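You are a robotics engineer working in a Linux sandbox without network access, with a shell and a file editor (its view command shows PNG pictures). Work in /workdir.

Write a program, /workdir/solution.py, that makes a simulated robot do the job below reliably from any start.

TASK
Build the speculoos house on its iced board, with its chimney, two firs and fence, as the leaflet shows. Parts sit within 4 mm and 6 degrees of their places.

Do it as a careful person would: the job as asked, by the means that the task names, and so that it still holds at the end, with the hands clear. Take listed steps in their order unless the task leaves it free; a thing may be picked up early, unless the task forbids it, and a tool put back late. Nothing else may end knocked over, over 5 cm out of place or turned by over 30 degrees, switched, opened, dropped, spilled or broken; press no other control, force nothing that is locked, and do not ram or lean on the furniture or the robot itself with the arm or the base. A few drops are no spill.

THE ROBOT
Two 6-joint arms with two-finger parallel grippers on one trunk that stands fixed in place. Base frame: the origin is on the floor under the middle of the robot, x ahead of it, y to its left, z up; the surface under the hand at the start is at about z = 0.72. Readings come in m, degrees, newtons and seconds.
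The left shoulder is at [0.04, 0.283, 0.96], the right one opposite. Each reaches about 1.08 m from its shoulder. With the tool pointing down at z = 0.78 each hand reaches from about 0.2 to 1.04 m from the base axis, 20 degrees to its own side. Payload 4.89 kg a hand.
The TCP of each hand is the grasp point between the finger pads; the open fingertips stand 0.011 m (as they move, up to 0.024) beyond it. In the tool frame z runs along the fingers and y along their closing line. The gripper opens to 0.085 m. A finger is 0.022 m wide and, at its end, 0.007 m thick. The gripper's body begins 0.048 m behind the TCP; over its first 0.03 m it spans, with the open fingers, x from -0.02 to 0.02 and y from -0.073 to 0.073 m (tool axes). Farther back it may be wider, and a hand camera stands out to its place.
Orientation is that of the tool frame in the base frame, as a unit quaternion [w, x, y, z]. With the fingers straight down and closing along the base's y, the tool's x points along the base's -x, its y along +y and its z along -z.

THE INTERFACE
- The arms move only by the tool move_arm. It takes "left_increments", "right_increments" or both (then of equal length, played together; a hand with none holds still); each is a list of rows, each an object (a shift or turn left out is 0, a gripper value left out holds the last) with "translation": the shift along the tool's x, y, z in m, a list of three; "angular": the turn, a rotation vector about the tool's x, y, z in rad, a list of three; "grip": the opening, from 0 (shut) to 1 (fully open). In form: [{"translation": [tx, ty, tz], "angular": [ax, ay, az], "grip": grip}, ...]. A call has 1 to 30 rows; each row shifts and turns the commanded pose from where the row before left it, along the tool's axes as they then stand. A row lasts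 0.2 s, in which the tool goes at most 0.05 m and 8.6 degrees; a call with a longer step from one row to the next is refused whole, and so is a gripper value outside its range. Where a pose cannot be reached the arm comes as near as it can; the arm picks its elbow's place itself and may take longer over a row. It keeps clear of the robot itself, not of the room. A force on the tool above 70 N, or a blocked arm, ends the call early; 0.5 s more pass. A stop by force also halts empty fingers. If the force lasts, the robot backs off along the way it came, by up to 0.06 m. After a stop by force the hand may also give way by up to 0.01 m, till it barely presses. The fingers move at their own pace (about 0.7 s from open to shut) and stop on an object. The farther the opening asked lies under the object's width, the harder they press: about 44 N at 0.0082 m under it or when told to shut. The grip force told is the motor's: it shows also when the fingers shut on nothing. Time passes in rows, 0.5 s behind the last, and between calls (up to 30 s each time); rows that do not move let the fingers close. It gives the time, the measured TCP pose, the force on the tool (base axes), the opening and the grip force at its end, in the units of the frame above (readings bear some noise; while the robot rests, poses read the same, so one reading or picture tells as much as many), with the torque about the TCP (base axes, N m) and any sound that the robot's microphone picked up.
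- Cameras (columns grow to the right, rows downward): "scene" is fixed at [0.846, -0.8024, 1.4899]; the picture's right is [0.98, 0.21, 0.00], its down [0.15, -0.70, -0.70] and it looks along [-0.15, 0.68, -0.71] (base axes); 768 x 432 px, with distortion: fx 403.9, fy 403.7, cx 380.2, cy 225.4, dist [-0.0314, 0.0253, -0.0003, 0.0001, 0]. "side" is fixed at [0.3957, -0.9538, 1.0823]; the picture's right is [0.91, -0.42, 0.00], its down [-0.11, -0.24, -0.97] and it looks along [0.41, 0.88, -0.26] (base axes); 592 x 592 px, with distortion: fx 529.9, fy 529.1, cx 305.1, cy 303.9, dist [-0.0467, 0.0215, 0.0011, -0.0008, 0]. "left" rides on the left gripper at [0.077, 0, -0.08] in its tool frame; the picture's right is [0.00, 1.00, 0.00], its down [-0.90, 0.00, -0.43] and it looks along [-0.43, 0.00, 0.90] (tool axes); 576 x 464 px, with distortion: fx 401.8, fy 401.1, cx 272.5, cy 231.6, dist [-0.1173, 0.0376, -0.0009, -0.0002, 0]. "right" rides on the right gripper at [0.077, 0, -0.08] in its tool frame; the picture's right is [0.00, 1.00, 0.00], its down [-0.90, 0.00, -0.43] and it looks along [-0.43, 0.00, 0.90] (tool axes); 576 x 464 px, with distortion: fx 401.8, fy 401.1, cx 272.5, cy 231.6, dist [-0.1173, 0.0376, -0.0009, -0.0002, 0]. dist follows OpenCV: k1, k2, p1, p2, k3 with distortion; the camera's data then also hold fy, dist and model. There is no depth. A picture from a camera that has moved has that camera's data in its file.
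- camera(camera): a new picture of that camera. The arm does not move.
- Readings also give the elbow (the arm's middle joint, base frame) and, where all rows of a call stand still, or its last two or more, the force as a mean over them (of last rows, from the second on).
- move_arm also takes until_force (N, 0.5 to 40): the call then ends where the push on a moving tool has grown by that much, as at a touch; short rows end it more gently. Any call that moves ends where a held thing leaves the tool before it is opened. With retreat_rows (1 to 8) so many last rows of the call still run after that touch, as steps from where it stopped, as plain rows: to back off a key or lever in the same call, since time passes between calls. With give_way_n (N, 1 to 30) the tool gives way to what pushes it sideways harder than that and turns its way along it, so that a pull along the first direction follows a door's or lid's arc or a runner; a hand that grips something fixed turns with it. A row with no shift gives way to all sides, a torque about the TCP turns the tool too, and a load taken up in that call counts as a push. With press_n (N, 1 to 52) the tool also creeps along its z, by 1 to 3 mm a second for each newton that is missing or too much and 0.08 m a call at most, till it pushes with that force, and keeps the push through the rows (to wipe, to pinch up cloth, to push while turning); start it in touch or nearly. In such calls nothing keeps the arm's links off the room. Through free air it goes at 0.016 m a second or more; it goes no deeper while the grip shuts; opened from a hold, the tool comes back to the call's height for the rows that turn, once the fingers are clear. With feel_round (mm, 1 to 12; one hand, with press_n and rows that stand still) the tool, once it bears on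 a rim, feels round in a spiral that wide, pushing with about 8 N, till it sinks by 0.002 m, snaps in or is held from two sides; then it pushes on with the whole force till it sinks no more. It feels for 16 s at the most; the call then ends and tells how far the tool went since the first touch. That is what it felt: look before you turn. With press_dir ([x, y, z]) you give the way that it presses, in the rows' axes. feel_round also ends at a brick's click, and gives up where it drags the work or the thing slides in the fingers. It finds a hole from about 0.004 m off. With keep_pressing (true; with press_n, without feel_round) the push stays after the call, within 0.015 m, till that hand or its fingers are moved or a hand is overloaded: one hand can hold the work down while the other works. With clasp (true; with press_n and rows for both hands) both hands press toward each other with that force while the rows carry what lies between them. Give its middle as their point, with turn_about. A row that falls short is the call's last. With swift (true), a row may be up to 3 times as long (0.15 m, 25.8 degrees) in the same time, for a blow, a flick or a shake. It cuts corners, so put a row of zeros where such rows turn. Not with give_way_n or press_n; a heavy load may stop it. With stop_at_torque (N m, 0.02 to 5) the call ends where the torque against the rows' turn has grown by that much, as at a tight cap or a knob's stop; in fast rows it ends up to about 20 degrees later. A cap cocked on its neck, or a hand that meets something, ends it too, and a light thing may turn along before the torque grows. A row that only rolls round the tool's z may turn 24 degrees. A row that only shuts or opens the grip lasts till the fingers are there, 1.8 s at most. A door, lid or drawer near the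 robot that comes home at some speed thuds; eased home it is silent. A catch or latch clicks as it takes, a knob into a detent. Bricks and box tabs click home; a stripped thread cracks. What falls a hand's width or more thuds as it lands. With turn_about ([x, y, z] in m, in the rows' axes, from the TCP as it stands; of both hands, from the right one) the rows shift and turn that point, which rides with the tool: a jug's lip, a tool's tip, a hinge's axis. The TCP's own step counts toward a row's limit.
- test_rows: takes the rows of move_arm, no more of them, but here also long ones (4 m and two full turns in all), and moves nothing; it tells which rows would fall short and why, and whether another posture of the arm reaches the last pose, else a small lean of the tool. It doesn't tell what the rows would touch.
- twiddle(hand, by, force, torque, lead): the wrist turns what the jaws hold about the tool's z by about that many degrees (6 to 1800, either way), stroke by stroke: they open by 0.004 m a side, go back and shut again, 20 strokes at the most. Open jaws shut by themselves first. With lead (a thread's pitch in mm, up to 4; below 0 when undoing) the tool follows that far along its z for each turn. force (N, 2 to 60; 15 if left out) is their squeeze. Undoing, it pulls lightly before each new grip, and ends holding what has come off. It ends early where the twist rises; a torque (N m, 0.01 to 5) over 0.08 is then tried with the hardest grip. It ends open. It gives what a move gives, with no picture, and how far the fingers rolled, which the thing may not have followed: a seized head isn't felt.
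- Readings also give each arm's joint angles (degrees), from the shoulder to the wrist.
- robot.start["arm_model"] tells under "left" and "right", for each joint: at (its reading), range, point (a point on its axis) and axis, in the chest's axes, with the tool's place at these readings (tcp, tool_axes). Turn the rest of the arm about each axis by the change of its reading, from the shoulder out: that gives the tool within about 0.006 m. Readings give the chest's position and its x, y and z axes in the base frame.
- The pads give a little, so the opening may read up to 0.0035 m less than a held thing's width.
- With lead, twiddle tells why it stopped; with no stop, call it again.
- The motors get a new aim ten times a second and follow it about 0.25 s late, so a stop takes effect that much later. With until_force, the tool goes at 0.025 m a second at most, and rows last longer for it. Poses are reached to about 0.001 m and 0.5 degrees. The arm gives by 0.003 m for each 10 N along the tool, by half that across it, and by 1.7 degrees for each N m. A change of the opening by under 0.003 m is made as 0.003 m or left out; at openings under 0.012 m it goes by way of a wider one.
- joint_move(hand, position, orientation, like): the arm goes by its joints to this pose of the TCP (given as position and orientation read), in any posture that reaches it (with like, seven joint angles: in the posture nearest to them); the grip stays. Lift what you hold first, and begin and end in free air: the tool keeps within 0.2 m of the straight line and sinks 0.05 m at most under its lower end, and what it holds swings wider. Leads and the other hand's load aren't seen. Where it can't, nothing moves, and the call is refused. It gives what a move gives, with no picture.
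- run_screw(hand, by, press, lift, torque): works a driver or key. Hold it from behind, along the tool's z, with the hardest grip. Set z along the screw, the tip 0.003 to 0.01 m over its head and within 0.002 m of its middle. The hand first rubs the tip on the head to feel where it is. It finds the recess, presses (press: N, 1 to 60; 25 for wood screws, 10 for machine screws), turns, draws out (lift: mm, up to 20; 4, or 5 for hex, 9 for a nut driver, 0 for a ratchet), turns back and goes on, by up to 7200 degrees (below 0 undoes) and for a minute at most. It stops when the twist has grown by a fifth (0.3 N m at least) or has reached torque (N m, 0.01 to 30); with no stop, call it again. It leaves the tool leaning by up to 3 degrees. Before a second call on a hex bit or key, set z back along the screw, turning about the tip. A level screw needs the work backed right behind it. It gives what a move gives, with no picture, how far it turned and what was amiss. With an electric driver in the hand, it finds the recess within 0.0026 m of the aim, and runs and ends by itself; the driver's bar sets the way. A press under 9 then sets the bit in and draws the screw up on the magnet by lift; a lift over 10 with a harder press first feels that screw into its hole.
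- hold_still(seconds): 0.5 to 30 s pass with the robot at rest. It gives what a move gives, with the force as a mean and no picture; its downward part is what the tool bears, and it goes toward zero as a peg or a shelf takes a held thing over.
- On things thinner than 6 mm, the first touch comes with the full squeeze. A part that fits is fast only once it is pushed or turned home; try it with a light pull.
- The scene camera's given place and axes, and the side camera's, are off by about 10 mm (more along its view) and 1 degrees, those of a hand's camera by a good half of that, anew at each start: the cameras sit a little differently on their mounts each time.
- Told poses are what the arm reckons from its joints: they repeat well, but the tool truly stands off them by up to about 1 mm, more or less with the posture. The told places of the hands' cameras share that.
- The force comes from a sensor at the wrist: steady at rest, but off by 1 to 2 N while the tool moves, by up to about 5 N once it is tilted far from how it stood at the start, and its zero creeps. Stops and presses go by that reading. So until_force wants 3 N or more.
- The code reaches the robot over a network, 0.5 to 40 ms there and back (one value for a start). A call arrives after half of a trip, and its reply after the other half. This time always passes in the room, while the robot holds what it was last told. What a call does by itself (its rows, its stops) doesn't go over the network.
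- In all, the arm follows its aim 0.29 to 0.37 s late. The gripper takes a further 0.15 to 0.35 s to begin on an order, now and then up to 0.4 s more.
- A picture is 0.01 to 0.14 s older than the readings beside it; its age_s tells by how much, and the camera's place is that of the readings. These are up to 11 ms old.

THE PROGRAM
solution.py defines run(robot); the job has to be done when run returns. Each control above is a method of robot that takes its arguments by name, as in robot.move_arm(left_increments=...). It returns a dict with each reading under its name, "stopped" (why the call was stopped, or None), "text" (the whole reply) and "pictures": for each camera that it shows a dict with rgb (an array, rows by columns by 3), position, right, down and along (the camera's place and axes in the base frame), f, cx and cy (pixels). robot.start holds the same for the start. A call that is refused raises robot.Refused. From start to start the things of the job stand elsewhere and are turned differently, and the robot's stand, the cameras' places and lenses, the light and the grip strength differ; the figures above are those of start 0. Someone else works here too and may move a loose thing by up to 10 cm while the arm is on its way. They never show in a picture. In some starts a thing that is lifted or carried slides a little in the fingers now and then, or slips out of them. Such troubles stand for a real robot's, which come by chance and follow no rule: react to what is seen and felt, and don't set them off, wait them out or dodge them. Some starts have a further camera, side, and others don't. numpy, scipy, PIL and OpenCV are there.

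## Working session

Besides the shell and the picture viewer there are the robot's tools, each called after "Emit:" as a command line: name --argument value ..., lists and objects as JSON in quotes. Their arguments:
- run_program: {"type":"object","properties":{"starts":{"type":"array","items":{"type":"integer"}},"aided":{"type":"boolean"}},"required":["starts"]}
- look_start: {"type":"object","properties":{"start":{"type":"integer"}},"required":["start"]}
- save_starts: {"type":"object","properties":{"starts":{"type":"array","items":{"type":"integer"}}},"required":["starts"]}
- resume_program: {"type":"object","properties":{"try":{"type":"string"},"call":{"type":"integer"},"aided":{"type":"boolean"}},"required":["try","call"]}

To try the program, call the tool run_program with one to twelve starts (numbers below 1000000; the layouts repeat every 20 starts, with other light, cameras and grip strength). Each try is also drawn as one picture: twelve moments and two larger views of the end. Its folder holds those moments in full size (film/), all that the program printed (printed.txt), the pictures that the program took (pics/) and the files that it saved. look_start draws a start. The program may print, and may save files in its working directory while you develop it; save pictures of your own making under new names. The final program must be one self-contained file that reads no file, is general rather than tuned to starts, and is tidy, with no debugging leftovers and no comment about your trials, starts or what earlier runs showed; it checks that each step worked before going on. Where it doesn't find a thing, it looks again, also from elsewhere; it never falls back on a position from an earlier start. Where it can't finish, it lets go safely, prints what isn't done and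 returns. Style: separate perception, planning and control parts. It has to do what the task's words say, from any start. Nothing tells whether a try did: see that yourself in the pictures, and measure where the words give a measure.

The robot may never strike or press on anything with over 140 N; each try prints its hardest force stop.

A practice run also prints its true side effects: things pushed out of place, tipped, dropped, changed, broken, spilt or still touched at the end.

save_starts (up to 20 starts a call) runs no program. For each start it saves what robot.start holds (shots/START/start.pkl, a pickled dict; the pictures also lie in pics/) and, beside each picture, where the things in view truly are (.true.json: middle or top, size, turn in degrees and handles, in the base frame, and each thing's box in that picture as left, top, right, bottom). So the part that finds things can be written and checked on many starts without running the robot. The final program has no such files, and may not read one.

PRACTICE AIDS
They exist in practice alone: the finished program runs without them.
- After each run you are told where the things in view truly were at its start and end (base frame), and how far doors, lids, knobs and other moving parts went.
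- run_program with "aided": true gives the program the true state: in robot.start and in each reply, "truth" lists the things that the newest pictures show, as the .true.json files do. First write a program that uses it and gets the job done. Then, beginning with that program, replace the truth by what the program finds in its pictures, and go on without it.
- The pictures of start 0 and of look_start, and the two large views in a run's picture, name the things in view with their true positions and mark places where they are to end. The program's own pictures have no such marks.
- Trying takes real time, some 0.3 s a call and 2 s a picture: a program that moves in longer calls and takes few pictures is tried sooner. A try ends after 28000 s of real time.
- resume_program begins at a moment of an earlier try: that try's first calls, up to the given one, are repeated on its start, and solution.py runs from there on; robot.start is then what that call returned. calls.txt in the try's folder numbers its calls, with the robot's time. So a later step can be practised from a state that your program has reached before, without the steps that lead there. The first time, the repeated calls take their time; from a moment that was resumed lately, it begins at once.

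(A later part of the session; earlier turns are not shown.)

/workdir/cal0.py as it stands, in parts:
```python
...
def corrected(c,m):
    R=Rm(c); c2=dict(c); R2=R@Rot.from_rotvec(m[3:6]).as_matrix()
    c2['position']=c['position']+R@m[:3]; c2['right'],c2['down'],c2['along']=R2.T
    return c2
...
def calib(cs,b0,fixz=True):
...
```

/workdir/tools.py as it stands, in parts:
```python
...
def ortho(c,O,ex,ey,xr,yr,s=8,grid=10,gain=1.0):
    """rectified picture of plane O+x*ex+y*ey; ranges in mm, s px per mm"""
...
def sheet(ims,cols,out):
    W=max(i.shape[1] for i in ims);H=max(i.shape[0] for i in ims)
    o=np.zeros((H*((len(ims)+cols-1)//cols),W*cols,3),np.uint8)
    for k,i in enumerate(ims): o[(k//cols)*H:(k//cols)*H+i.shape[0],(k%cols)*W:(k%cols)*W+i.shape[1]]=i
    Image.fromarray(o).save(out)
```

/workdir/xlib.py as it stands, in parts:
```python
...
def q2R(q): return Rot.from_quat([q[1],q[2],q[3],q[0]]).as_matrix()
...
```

View /workdir/v/a.png

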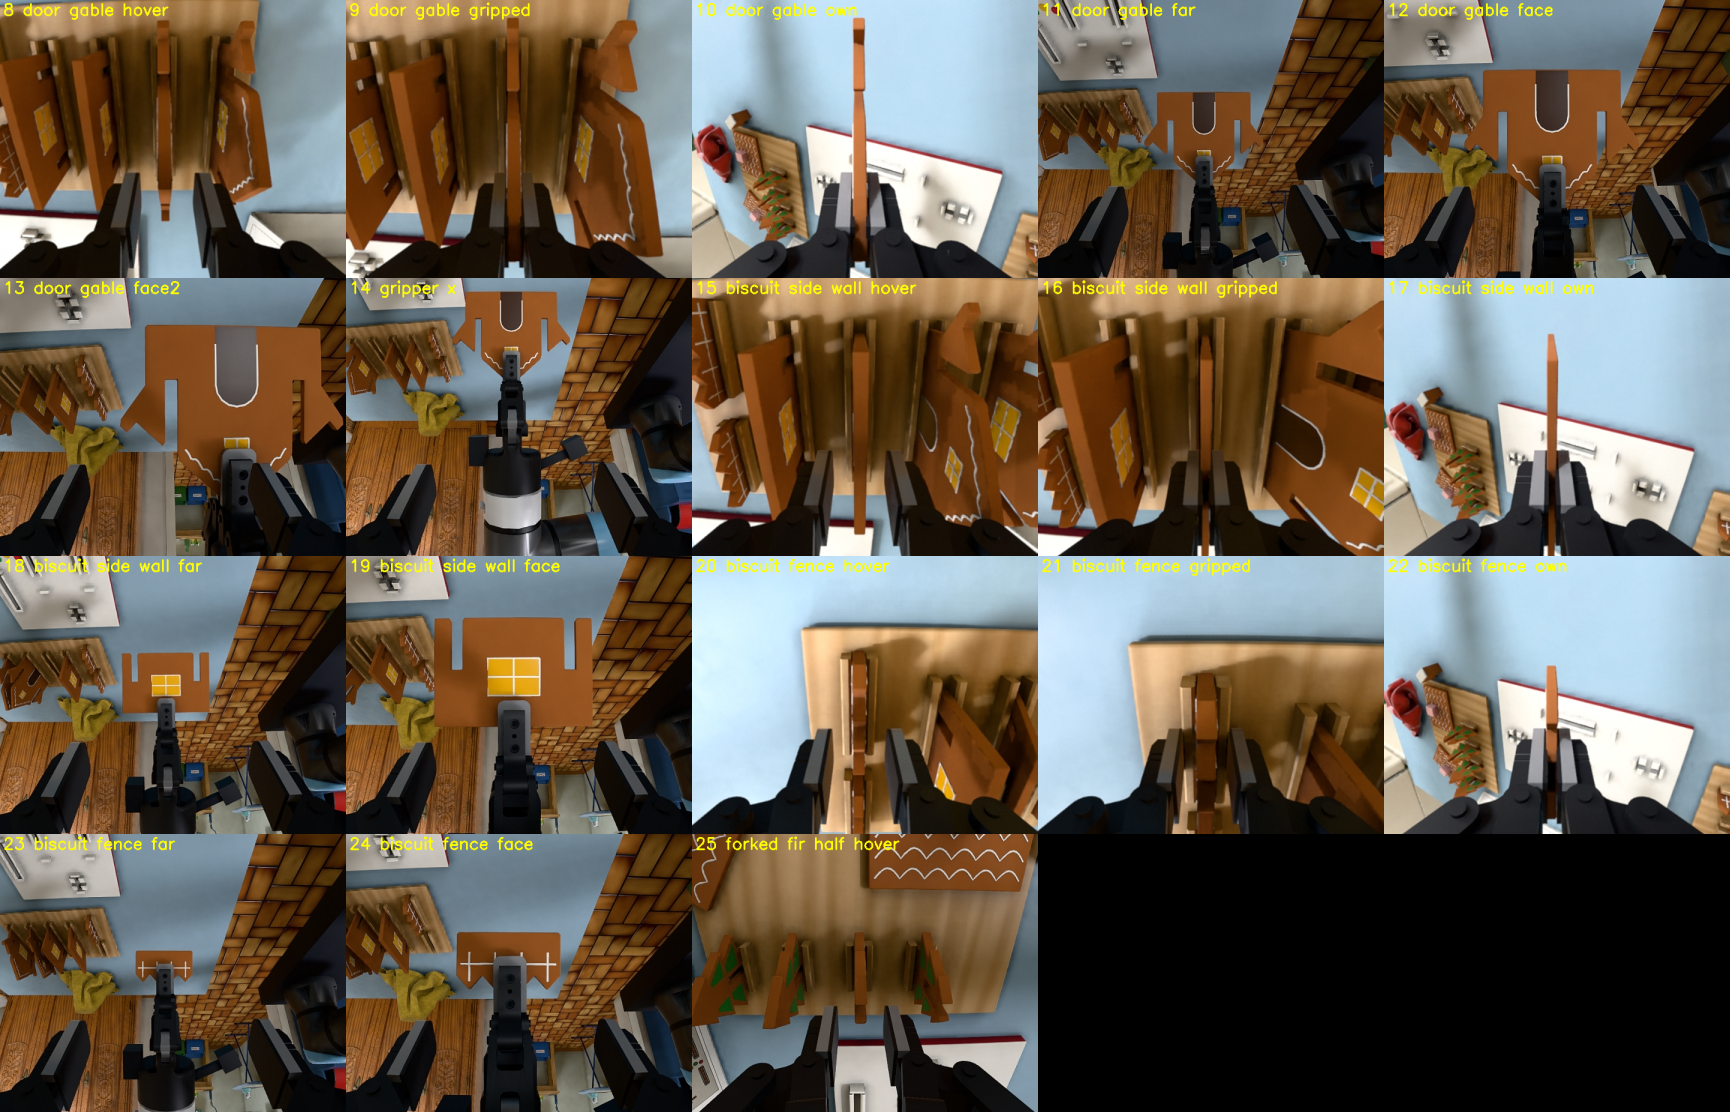

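View /workdir/v/b.png

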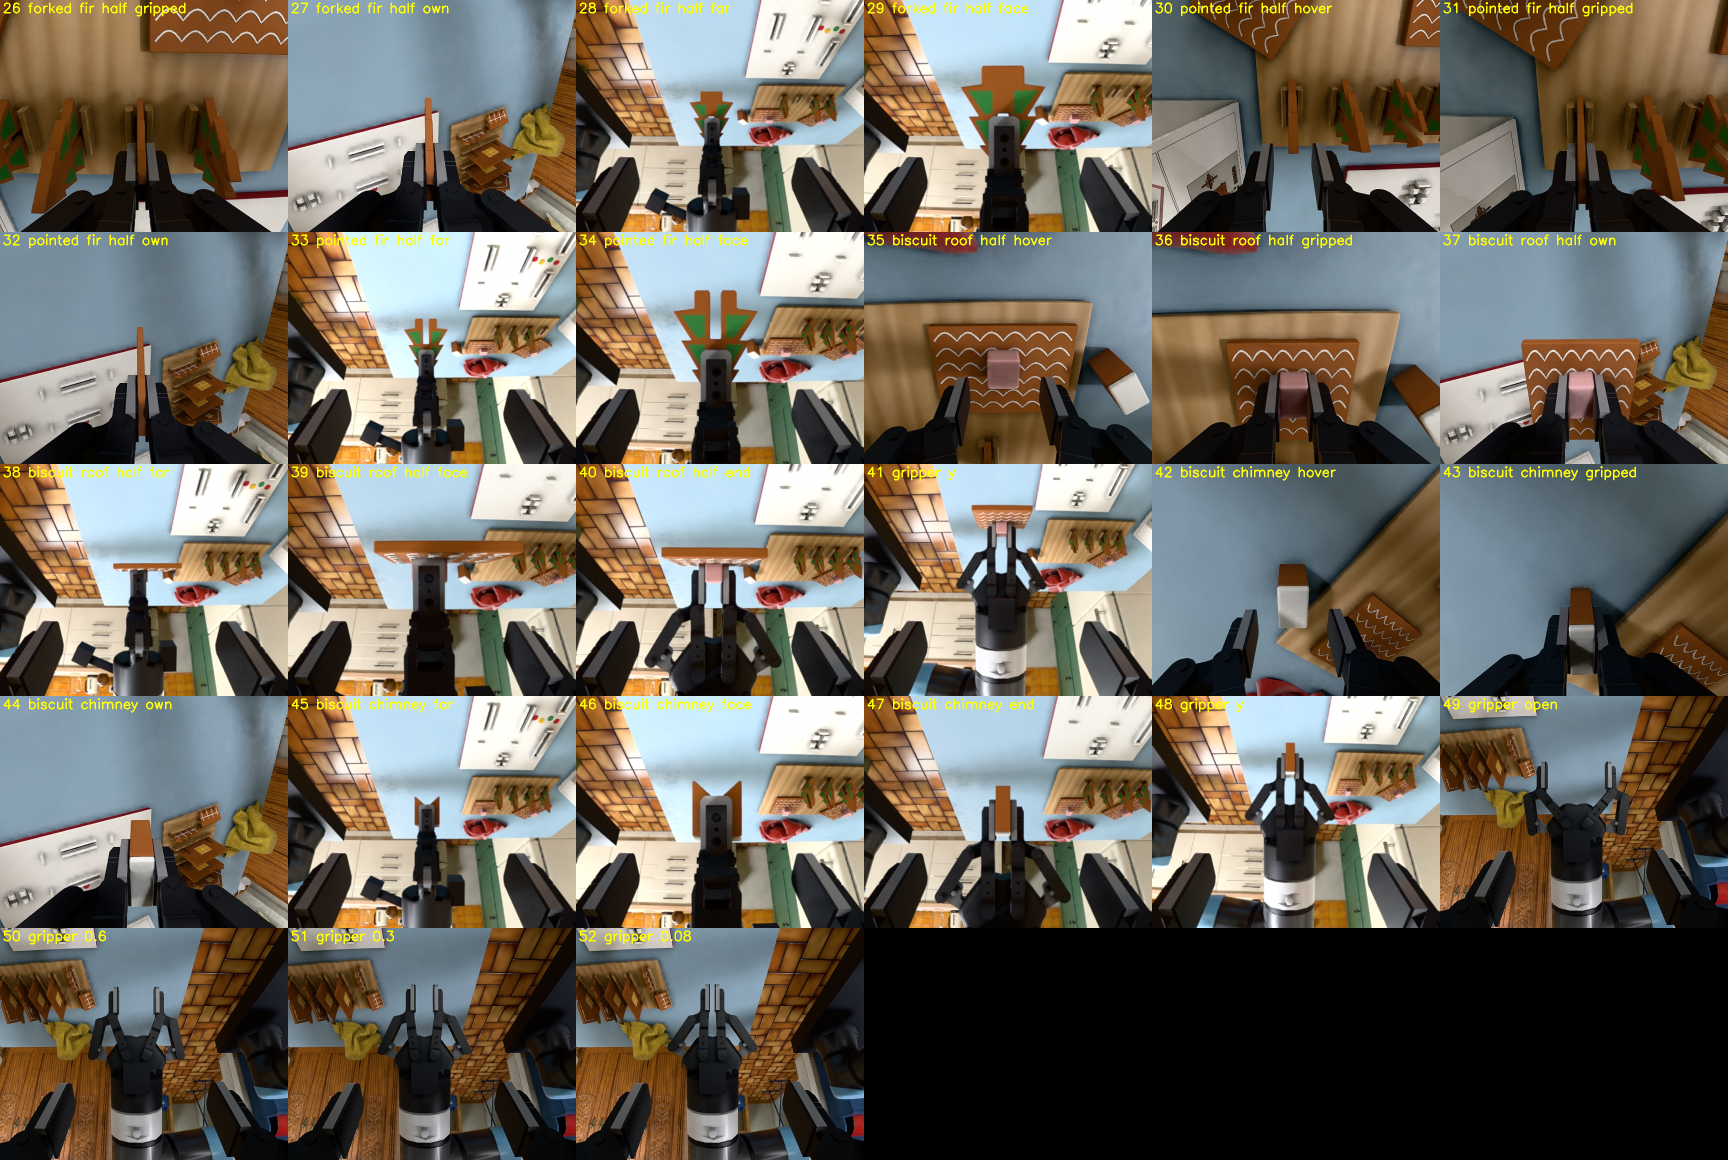

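```bash
cd /workdir
cat > m1.py <<'EOF'
from cal0 import *
from xlib import q2R
L=pickle.load(open('runs/004_start0/log.pkl','rb'))
import os
if not os.path.exists('cal0_right.npy'):
    np.save('cal0_right.npy',calib([l[2] for l in L[:8]],[.696,-.039,.729,np.pi/2]))
M={'left':np.load('cal0_left.npy')[:6],'right':np.load('cal0_right.npy')[:6]}
def view(i,xr,yr,s=8,off=0.003,plane='x',grid=10,gain=1.0):
    tag,h,c,rd=L[i]; o='left' if h=='right' else 'right'
    c=corrected(c,M[h]); p=np.array(rd[o+'_position']);R=q2R(rd[o+'_orientation'])
    ex,n=(R[:,0],R[:,1]) if plane=='x' else (R[:,1],R[:,0])
    n=n*np.sign((c['position']-p)@n)
    return ortho(c,p+n*off,ex,-R[:,2],xr,yr,s,grid,gain)
EOF
python3 -c "
from m1 import *
sheet([view(12,(-85,85),(-115,25),s=10)],1,'v/a.png')
sheet([view(13,(-85,5),(-115,25),s=10),view(19,(-65,5),(-90,10),s=12)],2,'v/b.png')
"
```

```text
mount mm [-3.16 -1.38 -9.31] deg [-0.09  0.07  0.34] board [ 0.6966 -0.0383  0.7309] 90.01 bias px 0.27 grow mm -0.37
rms [0.22, 0.09, 0.1, 0.07, 0.14, 0.11, 0.08, 0.11]
```

View /workdir/v/a.png

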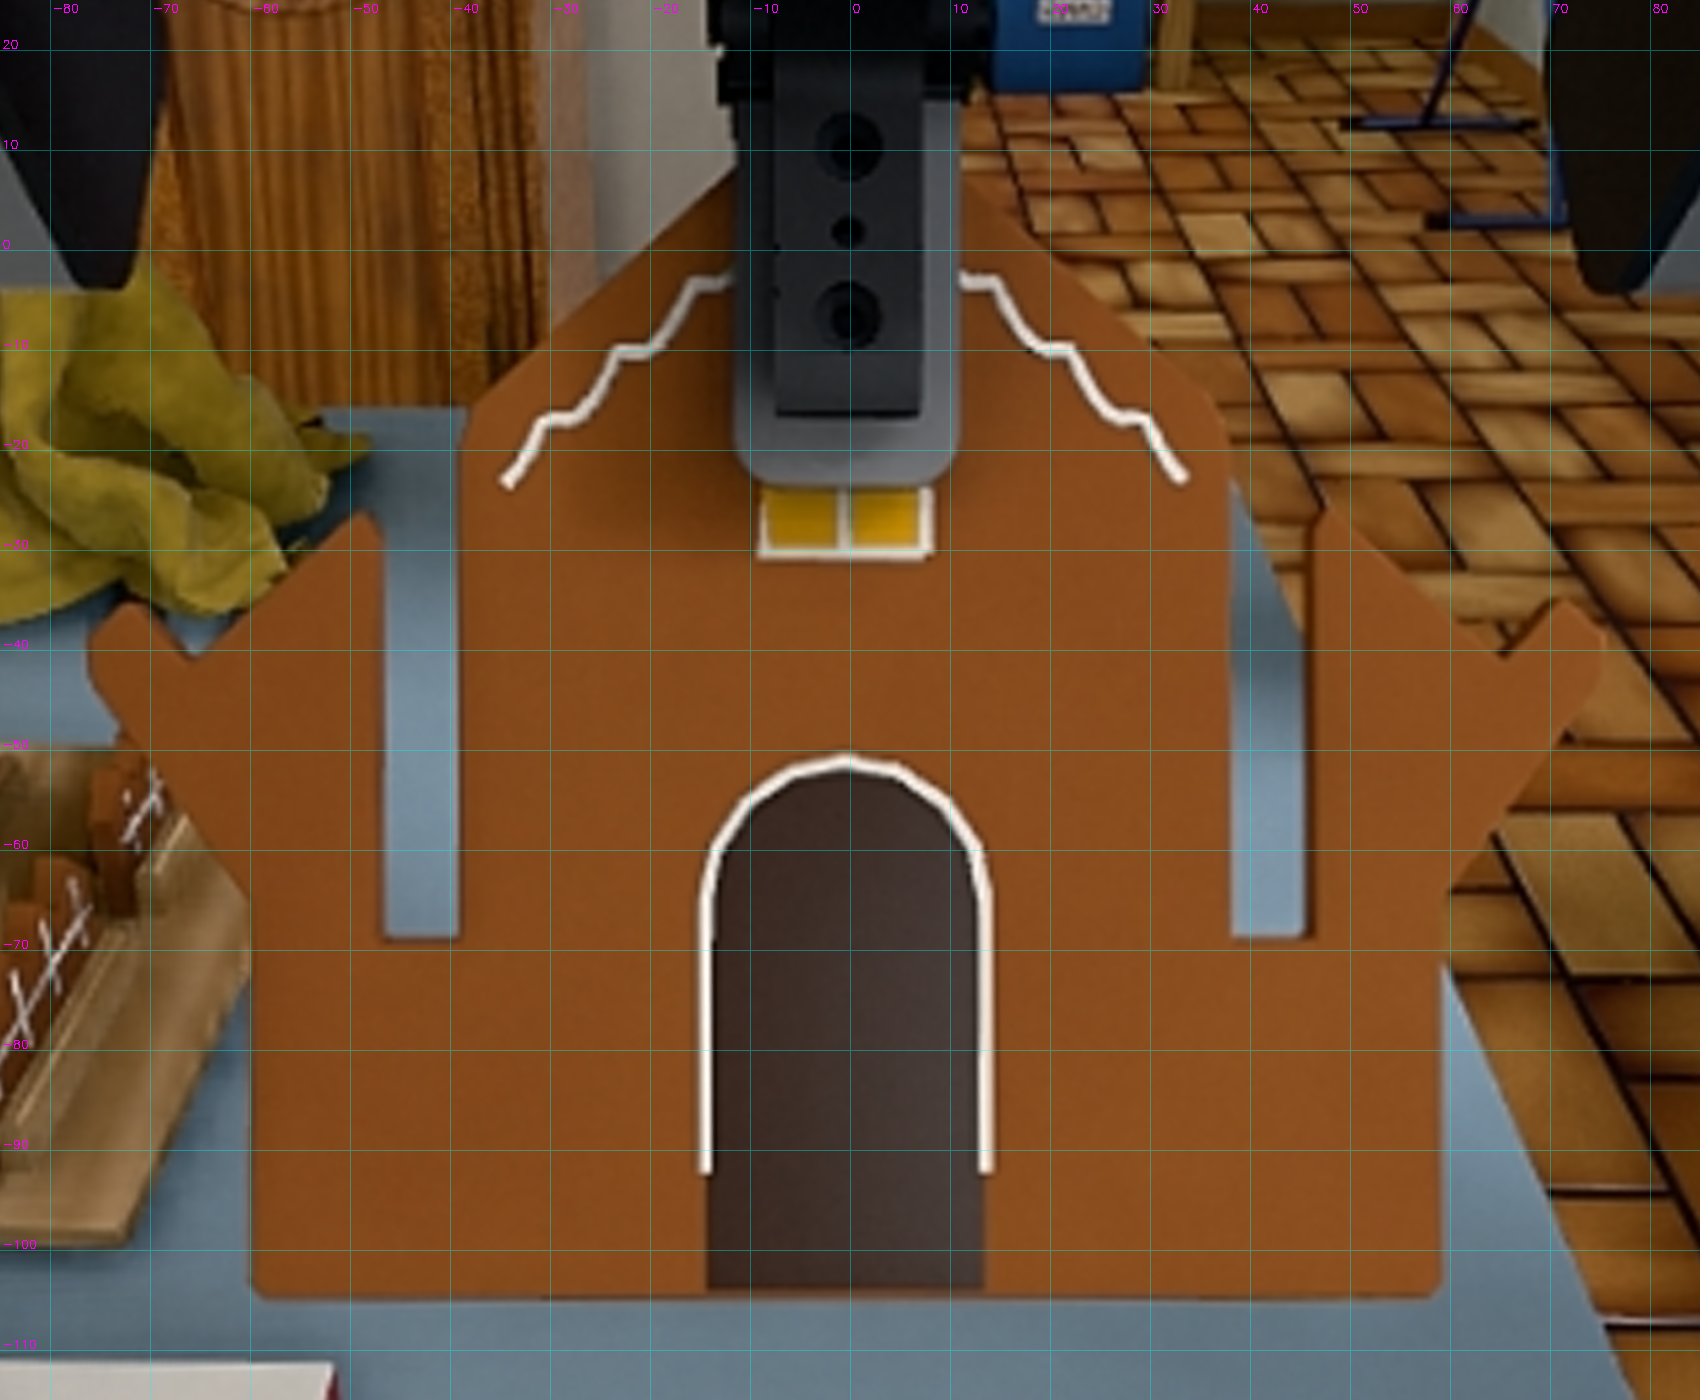

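View /workdir/v/b.png

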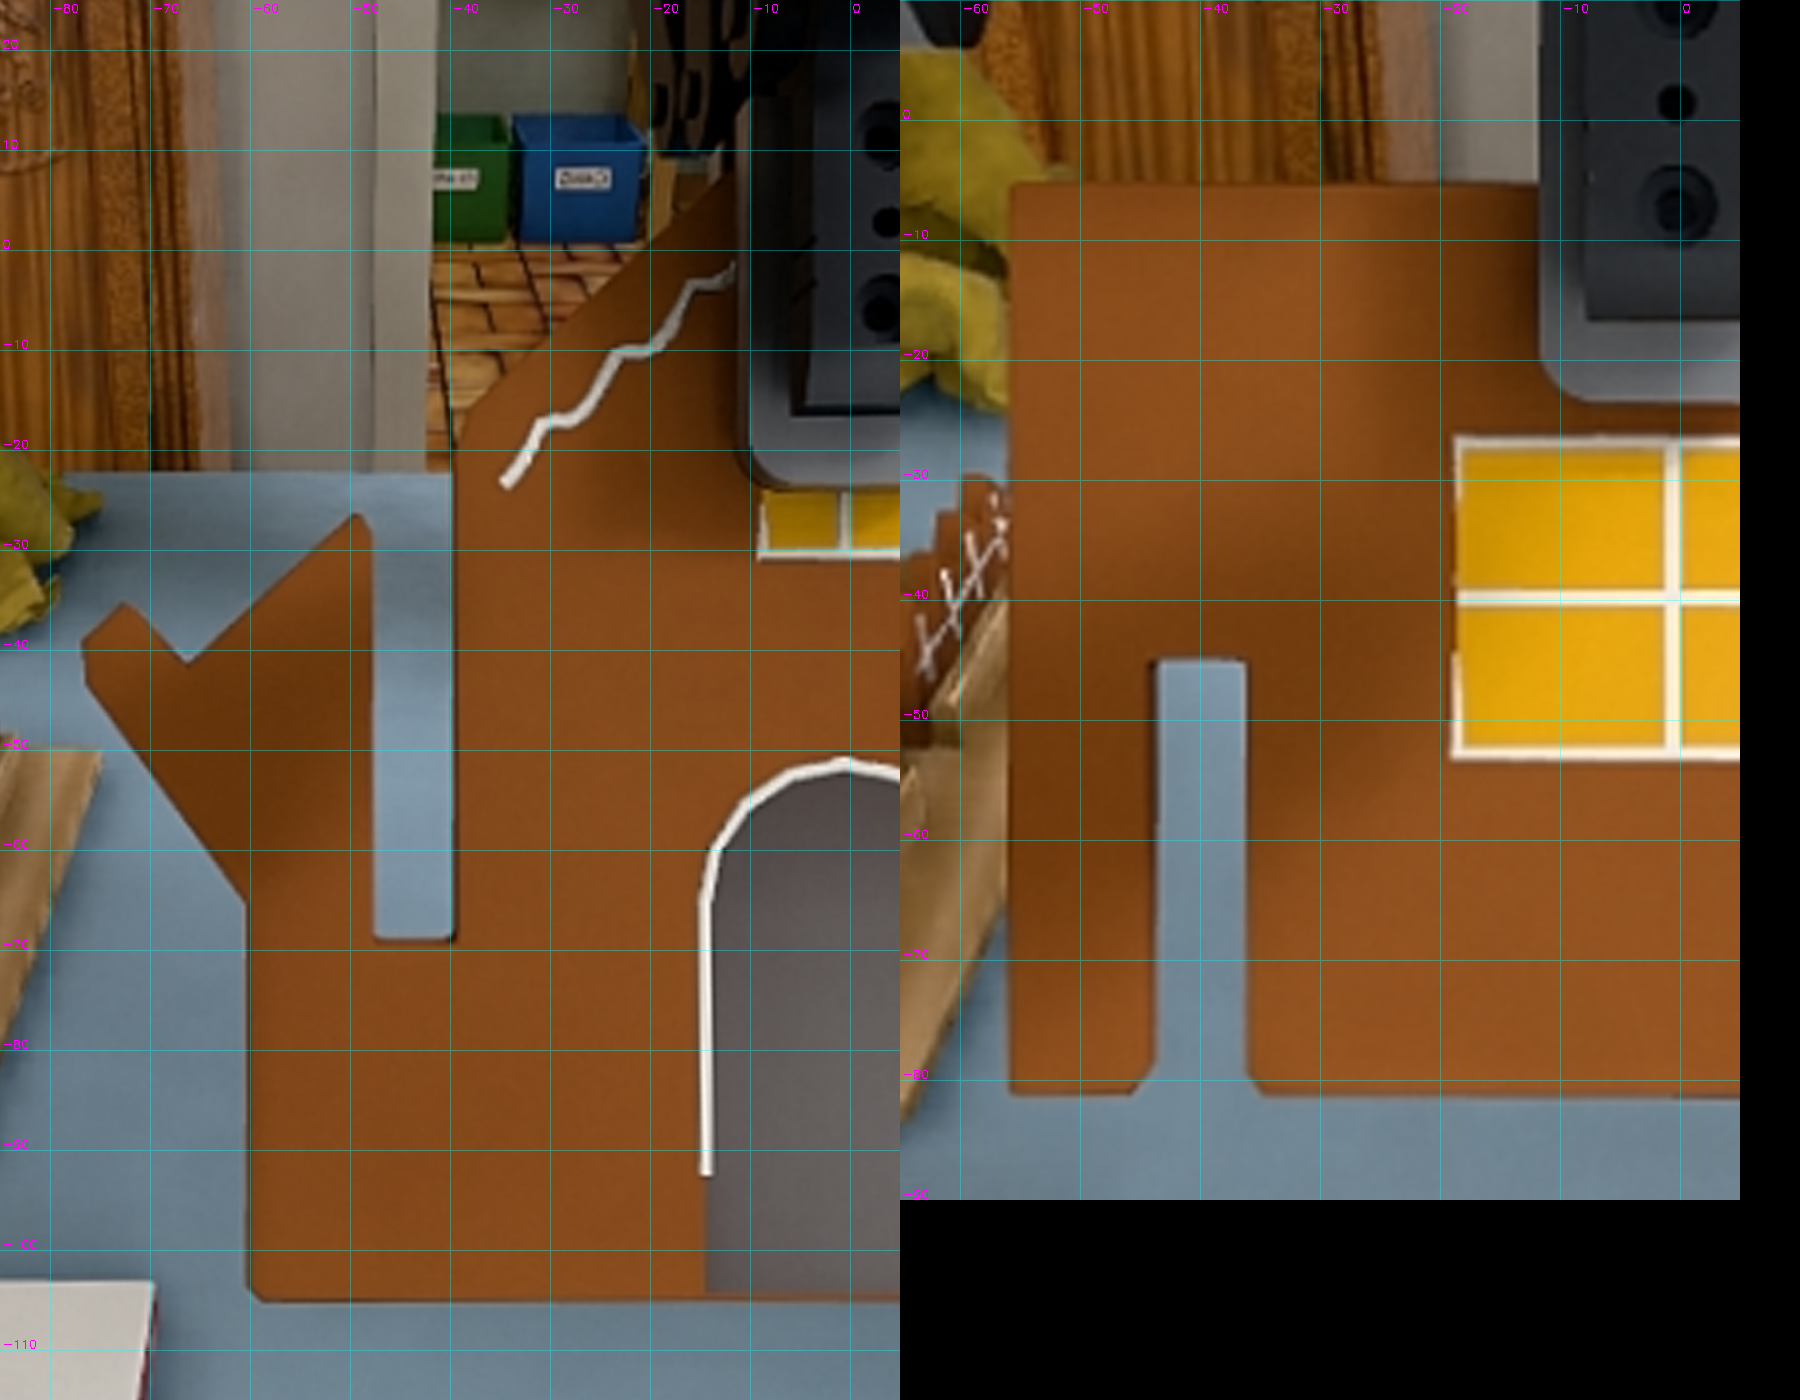

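```bash
cd /workdir
python3 -c "
from m1 import *
sheet([view(24,(-42,42),(-45,15),s=10),view(46,(-30,30),(-45,15),s=10),view(29,(-42,42),(-70,25),s=10),view(34,(-42,42),(-75,20),s=10)],2,'v/a.png')
"
python3 -c "
from m1 import *
g=lambda i,pl,gain: view(i,(-100,100),(-35,165),s=4,off=0.0,plane=pl,gain=gain)
sheet([g(14,'x',2),g(49,'y',2.2),g(51,'y',2.2),g(52,'y',2.2)],2,'v/b.png')
"
```

```text
(no output)
```

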